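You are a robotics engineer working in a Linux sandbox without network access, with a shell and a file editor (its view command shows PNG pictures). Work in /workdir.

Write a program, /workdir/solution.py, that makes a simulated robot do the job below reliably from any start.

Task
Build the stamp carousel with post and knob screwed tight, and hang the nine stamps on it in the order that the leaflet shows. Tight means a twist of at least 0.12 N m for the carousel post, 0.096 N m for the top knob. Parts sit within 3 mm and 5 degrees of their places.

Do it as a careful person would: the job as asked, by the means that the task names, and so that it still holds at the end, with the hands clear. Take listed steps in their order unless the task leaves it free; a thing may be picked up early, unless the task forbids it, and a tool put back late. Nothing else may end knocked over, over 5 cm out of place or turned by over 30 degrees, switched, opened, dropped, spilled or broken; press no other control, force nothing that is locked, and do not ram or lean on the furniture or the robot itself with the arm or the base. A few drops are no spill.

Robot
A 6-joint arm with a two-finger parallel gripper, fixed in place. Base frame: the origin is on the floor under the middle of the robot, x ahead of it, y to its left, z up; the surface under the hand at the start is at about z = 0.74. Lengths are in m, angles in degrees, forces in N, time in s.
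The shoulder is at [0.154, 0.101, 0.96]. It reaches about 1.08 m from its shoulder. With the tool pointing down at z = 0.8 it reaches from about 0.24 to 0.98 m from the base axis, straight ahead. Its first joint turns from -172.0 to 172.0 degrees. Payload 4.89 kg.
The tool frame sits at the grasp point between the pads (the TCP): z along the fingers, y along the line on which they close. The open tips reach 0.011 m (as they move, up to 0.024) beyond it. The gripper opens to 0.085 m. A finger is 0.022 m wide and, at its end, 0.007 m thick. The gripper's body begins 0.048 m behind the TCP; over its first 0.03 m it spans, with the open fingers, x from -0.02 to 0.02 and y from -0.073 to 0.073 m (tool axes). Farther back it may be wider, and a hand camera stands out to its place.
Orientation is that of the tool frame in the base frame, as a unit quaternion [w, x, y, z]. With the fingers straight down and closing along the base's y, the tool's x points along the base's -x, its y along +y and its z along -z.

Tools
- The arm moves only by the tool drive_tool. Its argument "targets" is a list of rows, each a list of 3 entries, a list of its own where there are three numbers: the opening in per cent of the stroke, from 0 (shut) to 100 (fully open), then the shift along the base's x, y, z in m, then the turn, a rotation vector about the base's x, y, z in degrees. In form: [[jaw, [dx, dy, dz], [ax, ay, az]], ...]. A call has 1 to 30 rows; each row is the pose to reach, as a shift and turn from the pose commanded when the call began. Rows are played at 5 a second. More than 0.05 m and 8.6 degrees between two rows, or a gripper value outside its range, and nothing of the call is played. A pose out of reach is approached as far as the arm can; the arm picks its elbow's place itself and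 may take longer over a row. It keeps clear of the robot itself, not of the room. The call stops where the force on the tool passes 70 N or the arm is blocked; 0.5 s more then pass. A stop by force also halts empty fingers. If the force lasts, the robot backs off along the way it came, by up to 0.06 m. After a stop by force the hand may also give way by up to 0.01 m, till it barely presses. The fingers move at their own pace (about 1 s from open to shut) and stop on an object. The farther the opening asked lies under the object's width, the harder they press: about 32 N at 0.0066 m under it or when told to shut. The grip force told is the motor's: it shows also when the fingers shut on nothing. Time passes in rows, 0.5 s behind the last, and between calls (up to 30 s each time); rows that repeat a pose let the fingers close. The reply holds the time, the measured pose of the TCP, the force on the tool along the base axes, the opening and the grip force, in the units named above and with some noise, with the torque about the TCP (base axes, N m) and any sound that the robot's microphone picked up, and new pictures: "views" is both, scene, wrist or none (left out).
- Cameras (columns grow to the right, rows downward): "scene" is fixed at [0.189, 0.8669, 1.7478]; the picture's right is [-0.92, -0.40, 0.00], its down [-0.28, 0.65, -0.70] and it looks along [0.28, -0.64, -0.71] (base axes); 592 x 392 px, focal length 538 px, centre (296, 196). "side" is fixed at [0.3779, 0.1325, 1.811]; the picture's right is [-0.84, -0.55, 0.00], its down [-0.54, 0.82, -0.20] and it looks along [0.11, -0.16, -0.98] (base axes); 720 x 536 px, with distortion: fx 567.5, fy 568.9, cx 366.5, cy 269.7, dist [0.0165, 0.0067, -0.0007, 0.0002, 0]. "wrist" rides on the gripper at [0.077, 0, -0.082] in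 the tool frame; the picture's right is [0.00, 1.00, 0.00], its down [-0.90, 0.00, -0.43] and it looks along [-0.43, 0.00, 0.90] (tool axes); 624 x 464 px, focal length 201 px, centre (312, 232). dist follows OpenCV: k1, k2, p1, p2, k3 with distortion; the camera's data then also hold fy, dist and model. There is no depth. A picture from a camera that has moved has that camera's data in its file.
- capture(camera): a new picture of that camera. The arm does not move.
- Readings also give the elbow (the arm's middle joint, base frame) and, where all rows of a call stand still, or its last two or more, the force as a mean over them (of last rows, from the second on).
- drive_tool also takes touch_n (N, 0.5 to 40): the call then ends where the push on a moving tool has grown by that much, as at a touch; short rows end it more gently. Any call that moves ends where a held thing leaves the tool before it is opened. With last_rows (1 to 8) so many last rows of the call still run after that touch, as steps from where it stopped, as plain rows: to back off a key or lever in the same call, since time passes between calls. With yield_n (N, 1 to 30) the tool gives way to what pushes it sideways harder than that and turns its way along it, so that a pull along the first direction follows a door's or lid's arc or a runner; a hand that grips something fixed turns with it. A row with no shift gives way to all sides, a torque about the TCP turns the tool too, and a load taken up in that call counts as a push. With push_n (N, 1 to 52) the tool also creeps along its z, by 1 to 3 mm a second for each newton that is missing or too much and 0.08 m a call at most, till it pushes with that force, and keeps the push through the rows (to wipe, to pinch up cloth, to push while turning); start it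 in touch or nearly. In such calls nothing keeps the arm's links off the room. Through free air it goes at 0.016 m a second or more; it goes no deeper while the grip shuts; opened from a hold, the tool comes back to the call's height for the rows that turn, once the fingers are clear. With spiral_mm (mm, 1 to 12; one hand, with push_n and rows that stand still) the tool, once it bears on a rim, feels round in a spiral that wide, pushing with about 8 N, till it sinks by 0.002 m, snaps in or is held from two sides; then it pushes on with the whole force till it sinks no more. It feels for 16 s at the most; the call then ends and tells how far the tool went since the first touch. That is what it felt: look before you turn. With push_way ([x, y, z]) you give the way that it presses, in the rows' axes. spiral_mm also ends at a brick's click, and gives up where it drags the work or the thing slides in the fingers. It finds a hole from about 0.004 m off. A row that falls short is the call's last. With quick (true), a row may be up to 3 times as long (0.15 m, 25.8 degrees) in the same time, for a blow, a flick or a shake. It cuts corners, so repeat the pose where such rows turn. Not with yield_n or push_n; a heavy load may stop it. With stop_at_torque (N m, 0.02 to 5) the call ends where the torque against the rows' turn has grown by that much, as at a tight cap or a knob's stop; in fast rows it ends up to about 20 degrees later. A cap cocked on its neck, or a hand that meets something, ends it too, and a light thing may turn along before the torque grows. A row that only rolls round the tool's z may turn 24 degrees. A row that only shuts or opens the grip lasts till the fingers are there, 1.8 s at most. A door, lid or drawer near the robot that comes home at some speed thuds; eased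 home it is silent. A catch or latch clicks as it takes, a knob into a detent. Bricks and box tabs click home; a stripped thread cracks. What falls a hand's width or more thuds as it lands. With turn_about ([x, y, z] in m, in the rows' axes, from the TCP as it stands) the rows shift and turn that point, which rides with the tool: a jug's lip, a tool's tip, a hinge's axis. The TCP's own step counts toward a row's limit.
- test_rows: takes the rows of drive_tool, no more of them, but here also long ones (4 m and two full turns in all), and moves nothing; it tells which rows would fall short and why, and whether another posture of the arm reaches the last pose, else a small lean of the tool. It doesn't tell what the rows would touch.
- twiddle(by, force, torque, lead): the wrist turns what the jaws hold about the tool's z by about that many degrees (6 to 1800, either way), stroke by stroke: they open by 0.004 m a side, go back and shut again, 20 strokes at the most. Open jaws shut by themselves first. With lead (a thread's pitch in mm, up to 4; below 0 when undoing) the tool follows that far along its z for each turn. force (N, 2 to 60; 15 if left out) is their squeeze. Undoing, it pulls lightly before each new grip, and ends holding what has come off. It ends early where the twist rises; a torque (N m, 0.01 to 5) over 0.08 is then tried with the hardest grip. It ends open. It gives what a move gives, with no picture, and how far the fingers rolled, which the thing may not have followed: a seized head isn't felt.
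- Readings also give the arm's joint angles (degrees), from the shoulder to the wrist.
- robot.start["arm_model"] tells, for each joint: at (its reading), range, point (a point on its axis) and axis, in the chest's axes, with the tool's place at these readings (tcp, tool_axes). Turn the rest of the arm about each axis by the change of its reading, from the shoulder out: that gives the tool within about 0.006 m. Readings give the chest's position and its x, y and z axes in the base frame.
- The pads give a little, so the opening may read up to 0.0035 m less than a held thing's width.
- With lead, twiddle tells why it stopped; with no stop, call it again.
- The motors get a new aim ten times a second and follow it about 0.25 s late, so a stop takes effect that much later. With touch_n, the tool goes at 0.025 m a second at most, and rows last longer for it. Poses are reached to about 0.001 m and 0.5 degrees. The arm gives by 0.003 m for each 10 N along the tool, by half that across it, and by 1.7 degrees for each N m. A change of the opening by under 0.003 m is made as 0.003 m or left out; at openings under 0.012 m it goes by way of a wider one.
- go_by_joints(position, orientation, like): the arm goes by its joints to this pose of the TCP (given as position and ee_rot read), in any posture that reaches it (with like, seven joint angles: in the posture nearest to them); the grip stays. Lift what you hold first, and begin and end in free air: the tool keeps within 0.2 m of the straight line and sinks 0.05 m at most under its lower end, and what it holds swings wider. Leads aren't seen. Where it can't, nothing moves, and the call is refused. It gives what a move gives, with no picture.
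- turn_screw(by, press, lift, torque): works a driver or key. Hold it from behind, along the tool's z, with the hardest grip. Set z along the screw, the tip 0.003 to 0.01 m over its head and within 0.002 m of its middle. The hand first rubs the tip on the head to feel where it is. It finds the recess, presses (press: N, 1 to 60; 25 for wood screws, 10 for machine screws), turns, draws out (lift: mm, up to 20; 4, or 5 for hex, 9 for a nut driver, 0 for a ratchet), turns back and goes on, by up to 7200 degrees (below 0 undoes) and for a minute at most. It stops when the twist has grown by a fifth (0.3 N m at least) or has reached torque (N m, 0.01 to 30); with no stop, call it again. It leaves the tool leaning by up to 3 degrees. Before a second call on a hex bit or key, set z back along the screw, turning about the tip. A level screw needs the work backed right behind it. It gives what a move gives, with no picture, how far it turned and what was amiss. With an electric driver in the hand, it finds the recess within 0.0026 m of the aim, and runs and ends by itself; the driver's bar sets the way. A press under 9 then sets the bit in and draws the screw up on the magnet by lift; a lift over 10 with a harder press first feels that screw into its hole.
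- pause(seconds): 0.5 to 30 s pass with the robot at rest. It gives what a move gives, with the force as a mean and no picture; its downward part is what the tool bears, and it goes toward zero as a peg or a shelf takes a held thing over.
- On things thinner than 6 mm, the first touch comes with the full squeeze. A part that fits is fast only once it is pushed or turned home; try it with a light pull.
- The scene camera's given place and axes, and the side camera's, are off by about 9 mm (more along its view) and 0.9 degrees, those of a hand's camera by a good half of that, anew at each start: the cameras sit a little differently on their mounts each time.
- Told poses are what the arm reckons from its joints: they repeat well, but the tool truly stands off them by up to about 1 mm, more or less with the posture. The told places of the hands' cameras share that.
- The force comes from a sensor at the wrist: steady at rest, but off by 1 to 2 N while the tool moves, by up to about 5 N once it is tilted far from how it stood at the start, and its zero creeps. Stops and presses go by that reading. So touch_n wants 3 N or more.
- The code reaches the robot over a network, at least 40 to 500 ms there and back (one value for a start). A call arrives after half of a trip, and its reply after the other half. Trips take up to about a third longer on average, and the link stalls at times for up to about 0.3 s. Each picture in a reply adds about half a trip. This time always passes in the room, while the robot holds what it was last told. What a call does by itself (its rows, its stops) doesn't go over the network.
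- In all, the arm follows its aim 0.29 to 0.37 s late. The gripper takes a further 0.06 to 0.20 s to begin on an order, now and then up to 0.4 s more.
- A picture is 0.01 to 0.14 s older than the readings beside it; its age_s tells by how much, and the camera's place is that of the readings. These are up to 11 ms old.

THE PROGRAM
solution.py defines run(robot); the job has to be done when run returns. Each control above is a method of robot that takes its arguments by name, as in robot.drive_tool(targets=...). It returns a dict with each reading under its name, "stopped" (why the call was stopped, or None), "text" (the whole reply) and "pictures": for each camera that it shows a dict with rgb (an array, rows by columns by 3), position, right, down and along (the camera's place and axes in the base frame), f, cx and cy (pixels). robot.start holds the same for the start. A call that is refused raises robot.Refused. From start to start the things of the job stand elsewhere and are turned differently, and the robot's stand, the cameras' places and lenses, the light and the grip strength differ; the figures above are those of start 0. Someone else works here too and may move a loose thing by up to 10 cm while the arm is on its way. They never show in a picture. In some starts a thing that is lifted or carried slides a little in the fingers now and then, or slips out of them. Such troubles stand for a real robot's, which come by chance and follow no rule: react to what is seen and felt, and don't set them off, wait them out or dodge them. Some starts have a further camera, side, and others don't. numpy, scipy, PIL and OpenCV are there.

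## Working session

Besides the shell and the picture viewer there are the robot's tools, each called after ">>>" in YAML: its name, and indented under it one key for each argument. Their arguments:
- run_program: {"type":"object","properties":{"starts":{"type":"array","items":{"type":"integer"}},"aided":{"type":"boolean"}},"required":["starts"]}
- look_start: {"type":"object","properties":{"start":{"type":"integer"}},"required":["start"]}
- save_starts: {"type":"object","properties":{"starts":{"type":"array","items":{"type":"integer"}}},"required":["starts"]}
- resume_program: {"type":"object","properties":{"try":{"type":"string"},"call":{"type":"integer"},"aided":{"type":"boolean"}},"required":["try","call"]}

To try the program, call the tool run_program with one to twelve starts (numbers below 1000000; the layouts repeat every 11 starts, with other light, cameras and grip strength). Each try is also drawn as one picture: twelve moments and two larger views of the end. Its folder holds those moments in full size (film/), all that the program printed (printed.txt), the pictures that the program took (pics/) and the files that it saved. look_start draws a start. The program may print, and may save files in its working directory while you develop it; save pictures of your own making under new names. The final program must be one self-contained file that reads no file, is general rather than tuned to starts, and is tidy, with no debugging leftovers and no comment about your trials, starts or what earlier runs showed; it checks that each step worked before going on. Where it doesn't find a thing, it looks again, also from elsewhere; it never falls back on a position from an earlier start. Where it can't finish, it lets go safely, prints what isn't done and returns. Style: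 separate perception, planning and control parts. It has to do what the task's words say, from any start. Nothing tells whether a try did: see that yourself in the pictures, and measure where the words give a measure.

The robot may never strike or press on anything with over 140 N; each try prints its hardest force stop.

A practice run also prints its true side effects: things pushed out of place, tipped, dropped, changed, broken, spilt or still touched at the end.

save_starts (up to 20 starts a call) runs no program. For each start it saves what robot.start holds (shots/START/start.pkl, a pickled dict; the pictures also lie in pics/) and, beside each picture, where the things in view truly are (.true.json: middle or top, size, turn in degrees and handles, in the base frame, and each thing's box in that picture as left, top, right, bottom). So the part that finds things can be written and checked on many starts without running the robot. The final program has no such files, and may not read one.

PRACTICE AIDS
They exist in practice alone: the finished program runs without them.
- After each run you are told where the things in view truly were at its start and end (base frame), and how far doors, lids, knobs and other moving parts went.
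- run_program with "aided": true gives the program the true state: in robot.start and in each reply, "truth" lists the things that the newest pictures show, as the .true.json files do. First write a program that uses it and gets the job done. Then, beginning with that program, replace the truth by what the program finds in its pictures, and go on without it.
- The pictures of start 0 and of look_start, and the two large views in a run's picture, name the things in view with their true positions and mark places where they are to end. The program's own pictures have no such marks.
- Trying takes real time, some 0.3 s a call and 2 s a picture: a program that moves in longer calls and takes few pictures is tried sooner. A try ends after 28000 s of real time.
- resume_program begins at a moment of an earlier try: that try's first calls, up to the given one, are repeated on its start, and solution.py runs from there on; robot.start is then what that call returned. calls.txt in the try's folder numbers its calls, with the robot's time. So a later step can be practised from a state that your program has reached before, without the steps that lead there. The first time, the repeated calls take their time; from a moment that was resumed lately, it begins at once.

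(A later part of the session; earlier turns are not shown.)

```bash
cd /workdir; python3 dev/chk.py 028; cat runs/028_start71/log.txt | head -150
```

```text
028_start71 t 1430 worst red 5.1 foot -91.0 discs -158.0 4.0 trueup 3 []
028_start72 t 1096 worst orange 1.5 foot -90.0 discs -90.0 -90.0 trueup 0 []
028_start73 t 1365 worst yellow 1.8 foot -91.0 discs -19.0 1.0 trueup 0 []
028_start74 t 1650 worst pink 2.2 foot -92.0 discs -90.0 -89.0 trueup 1 ["the fingers did not close on it ['mount_small_disc", "it does not lie in the fingers as it should ['moun", "it slipped out of the fingers ['hang', 'fetch', 's"]
028_start75 t 1206 worst pink 2.0 foot -90.0 discs -162.0 1.0 trueup 0 []
028_start76 t 1387 worst blue 1.4 foot -91.0 discs -161.0 -1.0 trueup 1 []
028_start77 t 1268 worst red 1.0 foot -91.0 discs -90.0 -89.0 trueup 0 []
028_start78 t 1262 worst orange 1.5 foot -91.0 discs -163.0 -90.0 trueup 1 []
028_start79 t 1256 worst blue 2.2 foot -91.0 discs -163.0 -91.0 trueup 0 ["it slipped out of the fingers ['hang', 'travel', '"]
028_start80 t 1248 worst red 1.4 foot -90.0 discs -18.0 0.0 trueup 1 ["the fingers did not close on it ['mount_small_disc"]
028_start81 t 1282 worst teal 2.0 foot -85.0 discs -90.0 -90.0 trueup 1 []
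  50.4 c19 p9 calibrate [0.746  0.8462] [ 3.02 -1.75 10.43] [ 0.37 -0.18  0.69] [0.646, -0.0478, 0.761] lean 0.0 ERR [-1.0, 0.2, 0.0] tilt 0 yaw -90.0
  50.4 c19 p9 calibrate [0.746  0.8722] [ 2.95 -1.62 10.49] [ 0.39 -0.17  0.7 ] [0.6459, -0.0478, 0.761] lean 0.0 ERR [-1.1, 0.2, 0.0] tilt 0 yaw -90.0
  50.4 c19 p9  find large disc 9 1.88 [0.6813, 0.1523, 0.756] lean 0.0 spin -0.1 ERR [-1.7, 0.3, 0.0] tilt 0 yaw -90.0
  50.4 c19 p9  find small disc 9 1.84 [0.5228, -0.3897, 0.756] lean 0.0 spin -43.8 ERR [-1.2, 0.3, 0.0] tilt 0 yaw 46.0
  50.4 c19 p9  find blue stamp 9 1.82 [0.544, 0.0011, 0.7805] lean 0.0 ERR [-1.0, 0.1, 0.5] tilt 0 yaw 26.0
  50.4 c19 p9  find green stamp 9 1.79 [0.5622, 0.266, 0.7805] lean 0.0 ERR [-0.8, -0.0, 0.5] tilt 0 yaw 167.0
  50.4 c19 p9  find yellow stamp 9 1.43 [0.6629, -0.4502, 0.7531] lean 91.0 ERR [-1.1, -0.2, 0.1] tilt 91 yaw 11.0
  50.4 c19 p9  find orange stamp 9 1.82 [0.5232, 0.1562, 0.7805] lean 0.0 ERR [-0.8, 0.2, 0.5] tilt 0 yaw -94.0
  50.4 c19 p9  find red stamp 9 1.45 [0.4854, -0.226, 0.7745] lean 0.0 ERR [-1.6, 0.0, -5.5] tilt 0 yaw -72.0
  50.4 c19 p9  find white stamp 9 1.72 [0.6941, 0.2901, 0.7805] lean 0.0 ERR [-0.9, 0.1, 0.5] tilt 0 yaw -65.0
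  50.4 c19 p9  find teal stamp 9 1.75 [0.7706, -0.1159, 0.7805] lean 0.0 ERR [-1.4, 0.1, 0.5] tilt 0 yaw -92.0
  50.4 c19 p9  find purple stamp 9 1.74 [0.7823, -0.3093, 0.7805] lean 0.0 ERR [-1.7, 0.7, 0.5] tilt 0 yaw -105.0
  50.4 c19 p9  find pink stamp 9 1.86 [0.5511, 0.0661, 0.7805] lean 0.0 ERR [-0.9, 0.1, 0.5] tilt 0 yaw 51.0
  50.4 c19 p9  find spacer 9 1.81 [0.4931, 0.1002, 0.781] lean 0.0 ERR [-0.9, 0.2, 0.0] tilt 0 yaw -140.0
  50.4 c19 p9  find knob 9 1.94 [0.5419, -0.1667, 0.759] lean 0.0 ERR [-1.1, 0.3, 0.0] tilt 0 yaw 90.0
  50.4 c19 p9  find post 9 1.68 [0.7409, -0.1628, 0.835] lean 0.0 ERR [-1.1, 0.2, 0.0] tilt 0 yaw -90.0
  50.4 c19 p9 == post
  72.0 c21 p10  follow post 1 True 1.32 [0.741, -0.1628, 0.835] lean 0.0 ERR [-1.0, 0.2, 0.0] tilt 0 yaw -90.0
  83.1 c25 p10  took post [0.741, -0.163, 0.898, -150.0, 0.0]  off [0.1, -0.6, -0.1] 0.0101 [0.3, 0.9, -0.3]
  89.7 c27 p11  grip post 0.78 d [-1.0, -0.6, 1.7] th 0.1 w 0.0101 [0.645, -0.0478, 0.8814] lean 0.1 ERR [-1.0, -0.8, -1.6] tilt 0 yaw -75.0
  89.7 c27 p11  carousel 1 False [0.6459, -0.0478, 0.761] lean 0.0 ERR [-1.1, 0.2, 0.0] tilt 0 yaw -90.0
  98.0 c31 p11    drive_tool post [0.6469, -0.0484, 0.9251] [-1.5, -0.3, -0.8] 0.0101 stopped in row 6: the force on the tool changed by as much a  [] 
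  98.0 c31 p11  seated [-1.1, -1.4, -1.4] [0.647, -0.048, 0.925, -134.972, 0.573]
 155.9 c37 p11    twiddle None [0.6471, -0.0481, 0.9181] [0.2, 1.3, -0.3] 0.016  540.0 [] 
 200.0 c41 p11    twiddle None [0.6469, -0.0484, 0.918] [0.5, 1.2, -0.6] 0.016  540.0 [] 
 243.8 c44 p11    twiddle None [0.6462, -0.0462, 0.9189] [0.3, 1.1, -0.1] 0.016 it turns too hard, or the strokes slip, at about 0.13 N m 413.0 [] 
 261.7 c50 p12   twist -0.137 yaw 15.2
 263.6 c51 p12   twist -0.022 yaw 13.5
 265.5 c52 p12   twist -0.027 yaw 11.4
 267.4 c53 p12   twist 0.057 yaw 9.5
 269.2 c54 p12   twist 0.043 yaw 7.6
 271.1 c55 p12   twist 0.093 yaw 5.6
 273.1 c56 p12   twist 0.082 yaw 3.6
 274.9 c57 p12   twist 0.054 yaw 1.6
 276.8 c58 p12   twist 0.173 yaw -0.2
 278.7 c59 p12   twist 0.227 yaw -2.2
 278.7 c59 p12  tighten 0.34 [0.638, -0.048, 0.828, -2.174, 38.174]
 311.1 c70 p16  carousel 4 True [0.6459, -0.0476, 0.761] lean 0.0 ERR [-1.1, 0.4, 0.0] tilt 0 yaw -91.0
 311.1 c70 p16  measure post 4 1.55 [0.1, -0.1, -0.5] [0.6459, -0.0476, 0.857] lean 0.0 ERR [-1.1, 0.4, 0.0] tilt 0 yaw -75.0
 311.1 c70 p16 == large disc
 316.6 c72 p17  follow blue stamp 1 True 1.82 [0.5444, 0.0007, 0.7805] lean 0.0 ERR [-0.6, -0.3, 0.5] tilt 0 yaw 26.0
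 323.6 c74 p17  took blue stamp [0.544, 0.001, 0.819, 135.0, 0.0]  off [0.2, 0.2, -0.1] 0.0249 [0.9, 0.9, 0.5]
 323.6 c74 p17  set_down blue stamp 0
 328.4 c76 p18  grip blue stamp 0.88 d [0.3, 0.2, -0.0] th -0.3 w 0.0249 [0.5007, 0.0263, 0.8652] lean 0.2 ERR [-0.3, 0.3, 0.2] tilt 1 yaw 11.0
 337.6 c79 p18    drive_tool blue stamp [0.5014, 0.0276, 0.8188] [0.6, 1.4, 0.1] 0.0249 stopped in row 8: the force on the tool changed by as much a  [] 
 343.3 c82 p19  follow blue stamp 1 True 1.89 [0.5011, 0.0276, 0.7805] lean 0.0 ERR [-0.9, 0.6, 0.5] tilt 0 yaw 11.0
 348.5 c84 p20  follow large disc 1 True 1.91 [0.6811, 0.1518, 0.756] lean 0.0 spin -0.0 ERR [-1.9, -0.2, 0.0] tilt 0 yaw -90.0
 361.9 c89 p20  took large disc [0.678, 0.158, 0.776, 120.0, -32.0]  off [0.3, 0.3, -0.1] 0.028 [-1.1, 1.3, 2.0]
 370.8 c92 p21  grip large disc 0.95 d [0.6, 0.7, -0.0] th 0.6 w 0.028 [0.6455, -0.0482, 0.9739] lean 0.9 spin 3.0 ERR [-0.5, 0.8, -0.1] tilt 0 yaw -159.0
 385.9 c97 p21    drive_tool large disc [0.6519, -0.0427, 0.8583] [0.8, 1.2, -1.4] 0.028 stopped in row 15: the force on the tool changed by as much   [] 
 385.9 c97 p21  seated [0.9, -0.6, 0.6] [0.652, -0.043, 0.858, 51.666, -31.763]
 391.5 c100 p22  turn large disc 0 3.4 true 3
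 391.5 c100 p22  measure large disc 1 1.88 [0.4, -0.5, 0.7] [0.6459, -0.0476, 0.838] lean 0.0 spin 3.4 ERR [-2.1, 1.4, 0.0] tilt 0 yaw -159.0
 391.5 c100 p22 == blue stamp
 396.9 c102 p23  follow blue stamp 1 True 1.88 [0.5007, 0.0275, 0.7805] lean 0.0 ERR [-1.3, 0.5, 0.5] tilt 0 yaw 11.0
 409.1 c107 p23  took blue stamp [0.501, 0.027, 0.819, 45.0, 0.0]  off [-0.1, 0.0, 0.3] 0.0244 [1.0, 0.5, -0.3]
 418.7 c110 p24  grip blue stamp 0.89 d [0.4, -0.8, -0.3] th -0.2 w 0.0244 [0.6026, 0.0588, 0.8305] lean 0.4 ERR [-1.4, 0.8, 0.5] tilt 1 yaw -103.0
 437.3 c118 p25  turn large disc 1 3.8 true 4
 437.3 c118 p25  measure blue stamp 1 1.86 [0.3, 0.6, 0.3] [0.6199, 0.0174, 0.819] lean 0.0 ERR [-1.1, 0.4, 0.0] tilt 2 yaw -103.0
 437.3 c118 p25 == green stamp
 442.3 c120 p26  follow green stamp 1 True 1.70 [0.5622, 0.2664, 0.7805] lean 0.0 ERR [-0.8, 0.4, 0.5] tilt 0 yaw 167.0
 455.0 c125 p26  took green stamp [0.562, 0.266, 0.819, -75.0, 0.0]  off [-0.4, -0.2, -0.2] 0.0249 [0.7, 1.4, 0.3]
 463.4 c128 p27  grip green stamp 0.78 d [0.1, 0.1, -0.4] th -0.6 w 0.0249 [0.7334, 0.0257, 0.831] lean 0.7 ERR [0.4, 0.7, 1.0] tilt 1 yaw 102.0
 481.8 c136 p28  turn large disc 2 4.2 true 4
 481.8 c136 p28  measure green stamp 1 1.83 [0.0, -0.9, -1.1] [0.6994, -0.0024, 0.819] lean 0.0 ERR [-0.6, 0.6, 0.0] tilt 2 yaw 97.0
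 481.8 c136 p28 == yellow stamp
 486.6 c138 p29  follow teal stamp 1 True 1.66 [0.7714, -0.1158, 0.7805] lean 0.0 ERR [-0.6, 0.2, 0.5] tilt 0 yaw -92.0
 499.1 c143 p29  took teal stamp [0.771, -0.116, 0.819, -165.0, 0.0]  off [-0.4, -0.8, -0.4] 0.0249 [1.1, 0.9, 0.3]
 499.1 c143 p29  set_down teal stamp 0
 504.5 c145 p30  grip teal stamp 0.91 d [0.3, -0.6, 0.5] th -0.3 w 0.0249 [0.6959, -0.2117, 0.8649] lean 0.3 ERR [-0.1, 0.3, -0.1] tilt 0 yaw -78.0
 514.0 c148 p30    drive_tool teal stamp [0.6955, -0.2137, 0.819] [0.4, 1.4, 0.1] 0.0249 stopped in row 8: the force on the tool changed by as much a  [] 
 519.7 c151 p31  follow teal stamp 1 True 1.79 [0.6963, -0.2125, 0.7805] lean 0.0 ERR [-0.7, 0.5, 0.5] tilt 0 yaw -77.0
 525.4 c153 p32  follow yellow stamp 1 True 1.59 [0.6632, -0.4501, 0.753] lean 91.3 ERR [-0.8, -0.1, 0.0] tilt 91 yaw 11.0
 538.4 c158 p32  took yellow stamp [0.666, -0.474, 0.767, -83.801, 0.0]  off [0.2, -0.2, 0.4] 0.0249 [0.7, 1.5, -0.2]
 538.4 c158 p32  set_down yellow stamp None
 549.7 c161 p32    drive_tool yellow stamp [0.6666, -0.3419, 0.7733] [0.7, 0.7, 0.3] 0.0249 stopped in row 9: the force on the tool changed by as much a  [] 
 555.6 c164 p33  follow yellow stamp 1 True 1.70 [0.6659, -0.318, 0.759] lean 91.3 ERR [-1.1, -0.0, 0.0] tilt 91 yaw 4.0
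 560.8 c166 p34  follow yellow stamp 1 True 1.71 [0.6661, -0.3175, 0.7592] lean 90.9 ERR [-0.9, 0.5, 0.2] tilt 91 yaw 4.0
 572.5 c170 p34  took yellow stamp [0.665, -0.352, 0.773, -91.082, -37.456]  off [-0.9, 0.4, 0.6] 0.0249 [1.3, 1.4, -2.2]
 572.5 c170 p34  set_down yellow stamp 0
 581.2 c173 p35  grip yellow stamp 0.75 d [0.6, -0.0, 0.7] th -0.6 w 0.0249 [0.6663, -0.3482, 0.8647] lean 0.4 ERR [-0.7, -0.2, -0.3] tilt 2 yaw -108.0
 590.5 c176 p35    drive_tool yellow stamp [0.6735, -0.3352, 0.8152] [0.8, 1.2, 2.4] 0.0249 stopped in row 9: the force on the tool changed by as much a  [] 
 596.2 c179 p36  follow yellow stamp 1 True 1.72 [0.6672, -0.3475, 0.7805] lean 0.0 ERR [-0.8, 0.5, 0.5] tilt 0 yaw -108.0
 601.7 c181 p37  follow yellow stamp 1 True 1.91 [0.6672, -0.3472, 0.7805] lean 0.0 ERR [-0.8, 0.8, 0.5] tilt 0 yaw -108.0
 614.1 c186 p37  took yellow stamp [0.667, -0.347, 0.819, -120.0, -0.0]  off [0.2, 0.6, -0.4] 0.0244 [0.7, 0.3, -0.7]
 622.9 c189 p38  grip yellow stamp 0.64 d [0.7, -0.8, 1.3] th 0.5 w 0.0244 [0.7421, -0.1075, 0.8296] lean 0.6 ERR [-1.9, 0.5, -1.4] tilt 1 yaw -40.0
 641.8 c197 p39  turn large disc 3 4.4 true 4
 641.8 c197 p39  measure yellow stamp 1 1.35 [-0.0, -0.4, -0.5] [0.7055, -0.0842, 0.819] lean 0.0 ERR [-1.5, 0.8, 0.0] tilt 1 yaw -41.0
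 641.8 c197 p39 == orange stamp
 648.2 c199 p40  follow orange stamp 1 True 1.62 [0.5231, 0.1561, 0.7805] lean 0.0 ERR [-0.9, 0.1, 0.5] tilt 0 yaw -94.0
 660.4 c204 p40  took orange stamp [0.523, 0.156, 0.819, -45.0, -0.0]  off [0.2, -0.4, 1.2] 0.0249 [0.3, 0.8, 2.2]
 672.3 c207 p41  grip orange stamp 0.76 d [-0.5, 1.1, -0.0] th -0.6 w 0.0249 [0.6179, -0.1578, 0.8299] lean 0.7 ERR [-0.1, 0.2, -0.1] tilt 1 yaw 27.0
 690.6 c215 p42  turn large disc 4 2.6 true 3
 690.6 c215 p42  measure orange stamp 1 1.48 [0.3, -0.8, 0.2] [0.6273, -0.1151, 0.819] lean 0.0 ERR [-1.7, 0.9, 0.0] tilt 1 yaw 27.0
 690.6 c215 p42 == red stamp
 695.4 c217 p43  follow red stamp 1 True 1.75 [0.4872, -0.2227, 0.7745] lean 0.0 ERR [0.2, 3.3, -5.5] tilt 0 yaw -72.0
 707.8 c222 p43  took red stamp [0.487, -0.223, 0.813, 75.0, 0.0]  off [-0.7, 0.4, -0.4] 0.0244 [0.1, 0.7, 0.0]
 716.1 c225 p44  grip red stamp 0.76 d [4.2, 0.1, -5.1] th -0.2 w 0.0244 [0.5276, -0.053, 0.8358] lean 0.3 ERR [-0.4, -0.0, -1.2] tilt 1 yaw -144.0
 725.3 c228 p44    drive_tool red stamp [0.5804, -0.0512, 0.8538] [1.4, 0.8, 0.6] 0.0244 stopped in row 7: the force on the tool changed by as much a  [] 
 731.1 c231 p45  turn large disc 5 1.9 true 2
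 731.1 c231 p45  measure red stamp 1 1.82 [0.8, -0.3, -1.3] [0.5759, -0.0499, 0.819] lean 0.0 ERR [-0.1, 1.1, 0.0] tilt 4 yaw -142.0
 731.1 c231 p45 == spacer
 735.8 c233 p46  follow spacer 1 True 1.23 [0.4919, 0.1001, 0.781] lean 0.0 ERR [-2.1, 0.1, 0.0] tilt 0 yaw -140.0
 748.1 c238 p46  took spacer [0.492, 0.1, 0.812, 0.0, -0.0]  off [0.3, -0.4, -0.3] 0.0227 [1.0, 1.1, -0.4]
 758.9 c241 p47  grip spacer 1.00 d [-1.0, 0.5, 1.2] th -1.2 w 0.0227 [0.6472, -0.0469, 0.9983] lean 1.3 ERR [-0.8, 0.1, -0.7] tilt 1 yaw -140.0
 769.4 c244 p47    drive_tool spacer [0.6457, -0.048, 0.9143] [0.9, 0.7, 0.3] 0.0227 stopped in row 10: the force on the tool changed by as much   [] 
 769.4 c244 p47  seated [0.3, 0.1, -0.6] [0.646, -0.048, 0.914, -0.229, -1.26]
 775.0 c247 p48  turn large disc 5 1.8 true 2
 775.0 c247 p48  measure spacer 1 1.96 [0.1, 0.1, -1.3] [0.6459, -0.0476, 0.883] lean 0.0 ERR [-1.1, 0.4, 0.0] tilt 0 yaw -141.0
 775.0 c247 p48 == small disc
 781.8 c249 p49  follow small disc 1 True 1.89 [0.5231, -0.3898, 0.756] lean 0.0 spin -43.9 ERR [-0.9, 0.2, 0.0] tilt 0 yaw 46.0
 794.4 c254 p49  took small disc [0.523, -0.39, 0.774, 0.0, 0.0]  off [-0.2, -0.5, -0.0] 0.0283 [0.5, 0.1, -0.4]
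 806.0 c257 p50  grip small disc 0.91 d [0.2, -0.3, -0.3] th 0.1 w 0.0283 [0.6458, -0.048, 0.9744] lean 0.5 spin 3.3 ERR [-1.2, -0.0, 0.4] tilt 1 yaw 3.0
 815.0 c261 p50    drive_tool small disc [0.6464, -0.0472, 0.946] [0.6, 0.3, -0.4] 0.0283 stopped in row 12: the force on the tool changed by as much   [] 
 815.0 c261 p50  seated [0.4, 0.0, 0.5] [0.646, -0.047, 0.946, -43.539, 0.362]
 820.4 c264 p51  turn large disc 5 1.9 true 2
 820.4 c264 p51  turn small disc 0 2.7 true 3
 820.4 c264 p51  measure small disc 1 1.51 [0.2, -0.0, 0.9] [0.6459, -0.0476, 0.928] lean 0.0 spin 2.7 ERR [-1.1, 0.4, 0.0] tilt 0 yaw 3.0
 820.4 c264 p51 == knob
 826.8 c266 p52  follow knob 1 True 0.88 [0.5421, -0.1667, 0.759] lean 0.0 ERR [-0.9, 0.3, 0.0] tilt 0 yaw 90.0
 839.4 c271 p52  took knob [0.542, -0.167, 0.778, 0.0, -0.0]  off [-0.0, 0.4, 0.6] 0.03 [0.3, 0.2, 0.3]
 848.4 c274 p53  grip knob 0.78 d [0.4, 0.3, 0.3] th -1.5 w 0.03 [0.6456, -0.0479, 0.9769] lean 1.5 ERR [-1.4, 0.1, -0.1] tilt 1 yaw 90.0
 855.9 c278 p53    drive_tool knob [0.6468, -0.0483, 0.9778] [1.1, 0.9, -0.1] 0.03 stopped in row 5: the force on the tool changed by as much a  [] 
 855.9 c278 p53  seated [0.0, -0.5, 0.6] [0.647, -0.048, 0.978, 0.0, -2.062]
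 912.8 c284 p53    twiddle None [0.6466, -0.0482, 0.9699] [0.5, 0.5, -1.4] 0.0445  540.0 [] 
 959.1 c288 p53    twiddle None [0.6461, -0.0482, 0.9708] [0.5, 0.2, -0.4] 0.0445  540.0 [] 
1005.0 c292 p53    twiddle None [0.6468, -0.048, 0.9701] [1.1, 0.6, -0.7] 0.0445  540.0 [] 
1058.8 c296 p53    twiddle None [0.6471, -0.0482, 0.9696] [0.3, 0.9, -0.9] 0.0445 the twist at the wrist rose to the torque asked for 477.0 [] 
1089.3 c307 p58  carousel 4 True [0.646, -0.0475, 0.761] lean 0.0 ERR [-1.0, 0.5, 0.0] tilt 0 yaw -91.0
1089.3 c307 p58  turn large disc 5 1.8 true 2
1089.3 c307 p58  turn small disc 0 2.6 true 3
1089.3 c307 p58  measure blue stamp 4 1.63 [0.3, -0.1, -1.1] [0.6223, 0.0183, 0.819] lean 0.0 ERR [-0.7, 0.3, 0.0] tilt 0 yaw -104.0
1089.3 c307 p58  measure green stamp 4 1.87 [0.2, -0.1, -1.0] [0.7013, -0.0046, 0.819] lean 0.0 ERR [-0.7, 0.4, 0.0] tilt 0 yaw 94.0
1089.3 c307 p58  measure yellow stamp 4 1.92 [0.3, -0.2, -1.1] [0.704, -0.0869, 0.819] lean 0.0 ERR [-1.0, 0.1, 0.0] tilt 0 yaw -43.0
1089.3 c307 p58  measure orange stamp 4 1.56 [0.1, -0.2, -1.2] [0.6266, -0.1148, 0.819] lean 0.0 ERR [-1.4, 0.2, 0.0] tilt 0 yaw 25.0
1089.3 c307 p58  measure red stamp 4 1.96 [0.4, -0.2, -1.5] [0.5761, -0.0498, 0.819] lean 0.0 ERR [0.1, 1.2, 0.0] tilt 3 yaw -142.0
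1089.3 c307 p58  measure knob 4 1.81 [-0.2, -0.2, 0.6] [0.646, -0.0475, 0.9515] lean 0.0 ERR [-1.0, 0.5, -0.5] tilt 0 yaw 92.0
1089.3 c307 p58 == large disc
1107.2 c311 p58  took red stamp [0.569, -0.05, 0.858, 0.0, 30.0]  off [-0.1, -0.7, 0.5] 0.0249 [-1.5, 1.0, 0.6]
1114.4 c315 p59  turn large disc 5 2.0 true 2
1114.4 c315 p59  turn small disc 0 3.8 true 4
1114.4 c315 p59  measure red stamp 1 1.54 [0.6, -0.1, -0.7] [0.5761, -0.05, 0.819] lean 0.0 ERR [1.1, 1.0, 0.0] tilt 5 yaw -143.0
1114.4 c315 p59 == white stamp
1120.1 c317 p60  follow white stamp 1 True 1.76 [0.6941, 0.2902, 0.7805] lean 0.0 ERR [-0.9, 0.2, 0.5] tilt 0 yaw -65.0
1132.2 c322 p60  took white stamp [0.694, 0.29, 0.819, 0.0, -0.0]  off [0.3, -0.0, 0.8] 0.0249 [0.4, 0.5, 0.1]
1141.3 c325 p61  grip white stamp 0.86 d [0.5, -0.9, 0.2] th -0.1 w 0.0249 [0.639, 0.0428, 0.92] lean 0.4 ERR [-1.0, 0.8, 0.0] tilt 0 yaw -151.0
1156.5 c331 p62  turn large disc 5 1.8 true 2
1156.5 c331 p62  turn small disc 1 3.5 true 4
1156.5 c331 p62  measure white stamp 1 0.87 [0.3, -0.4, -1.2] [0.6432, -0.0016, 0.909] lean 0.0 ERR [0.2, 0.4, 0.0] tilt 1 yaw -151.0
1156.5 c331 p62 == teal stamp
```

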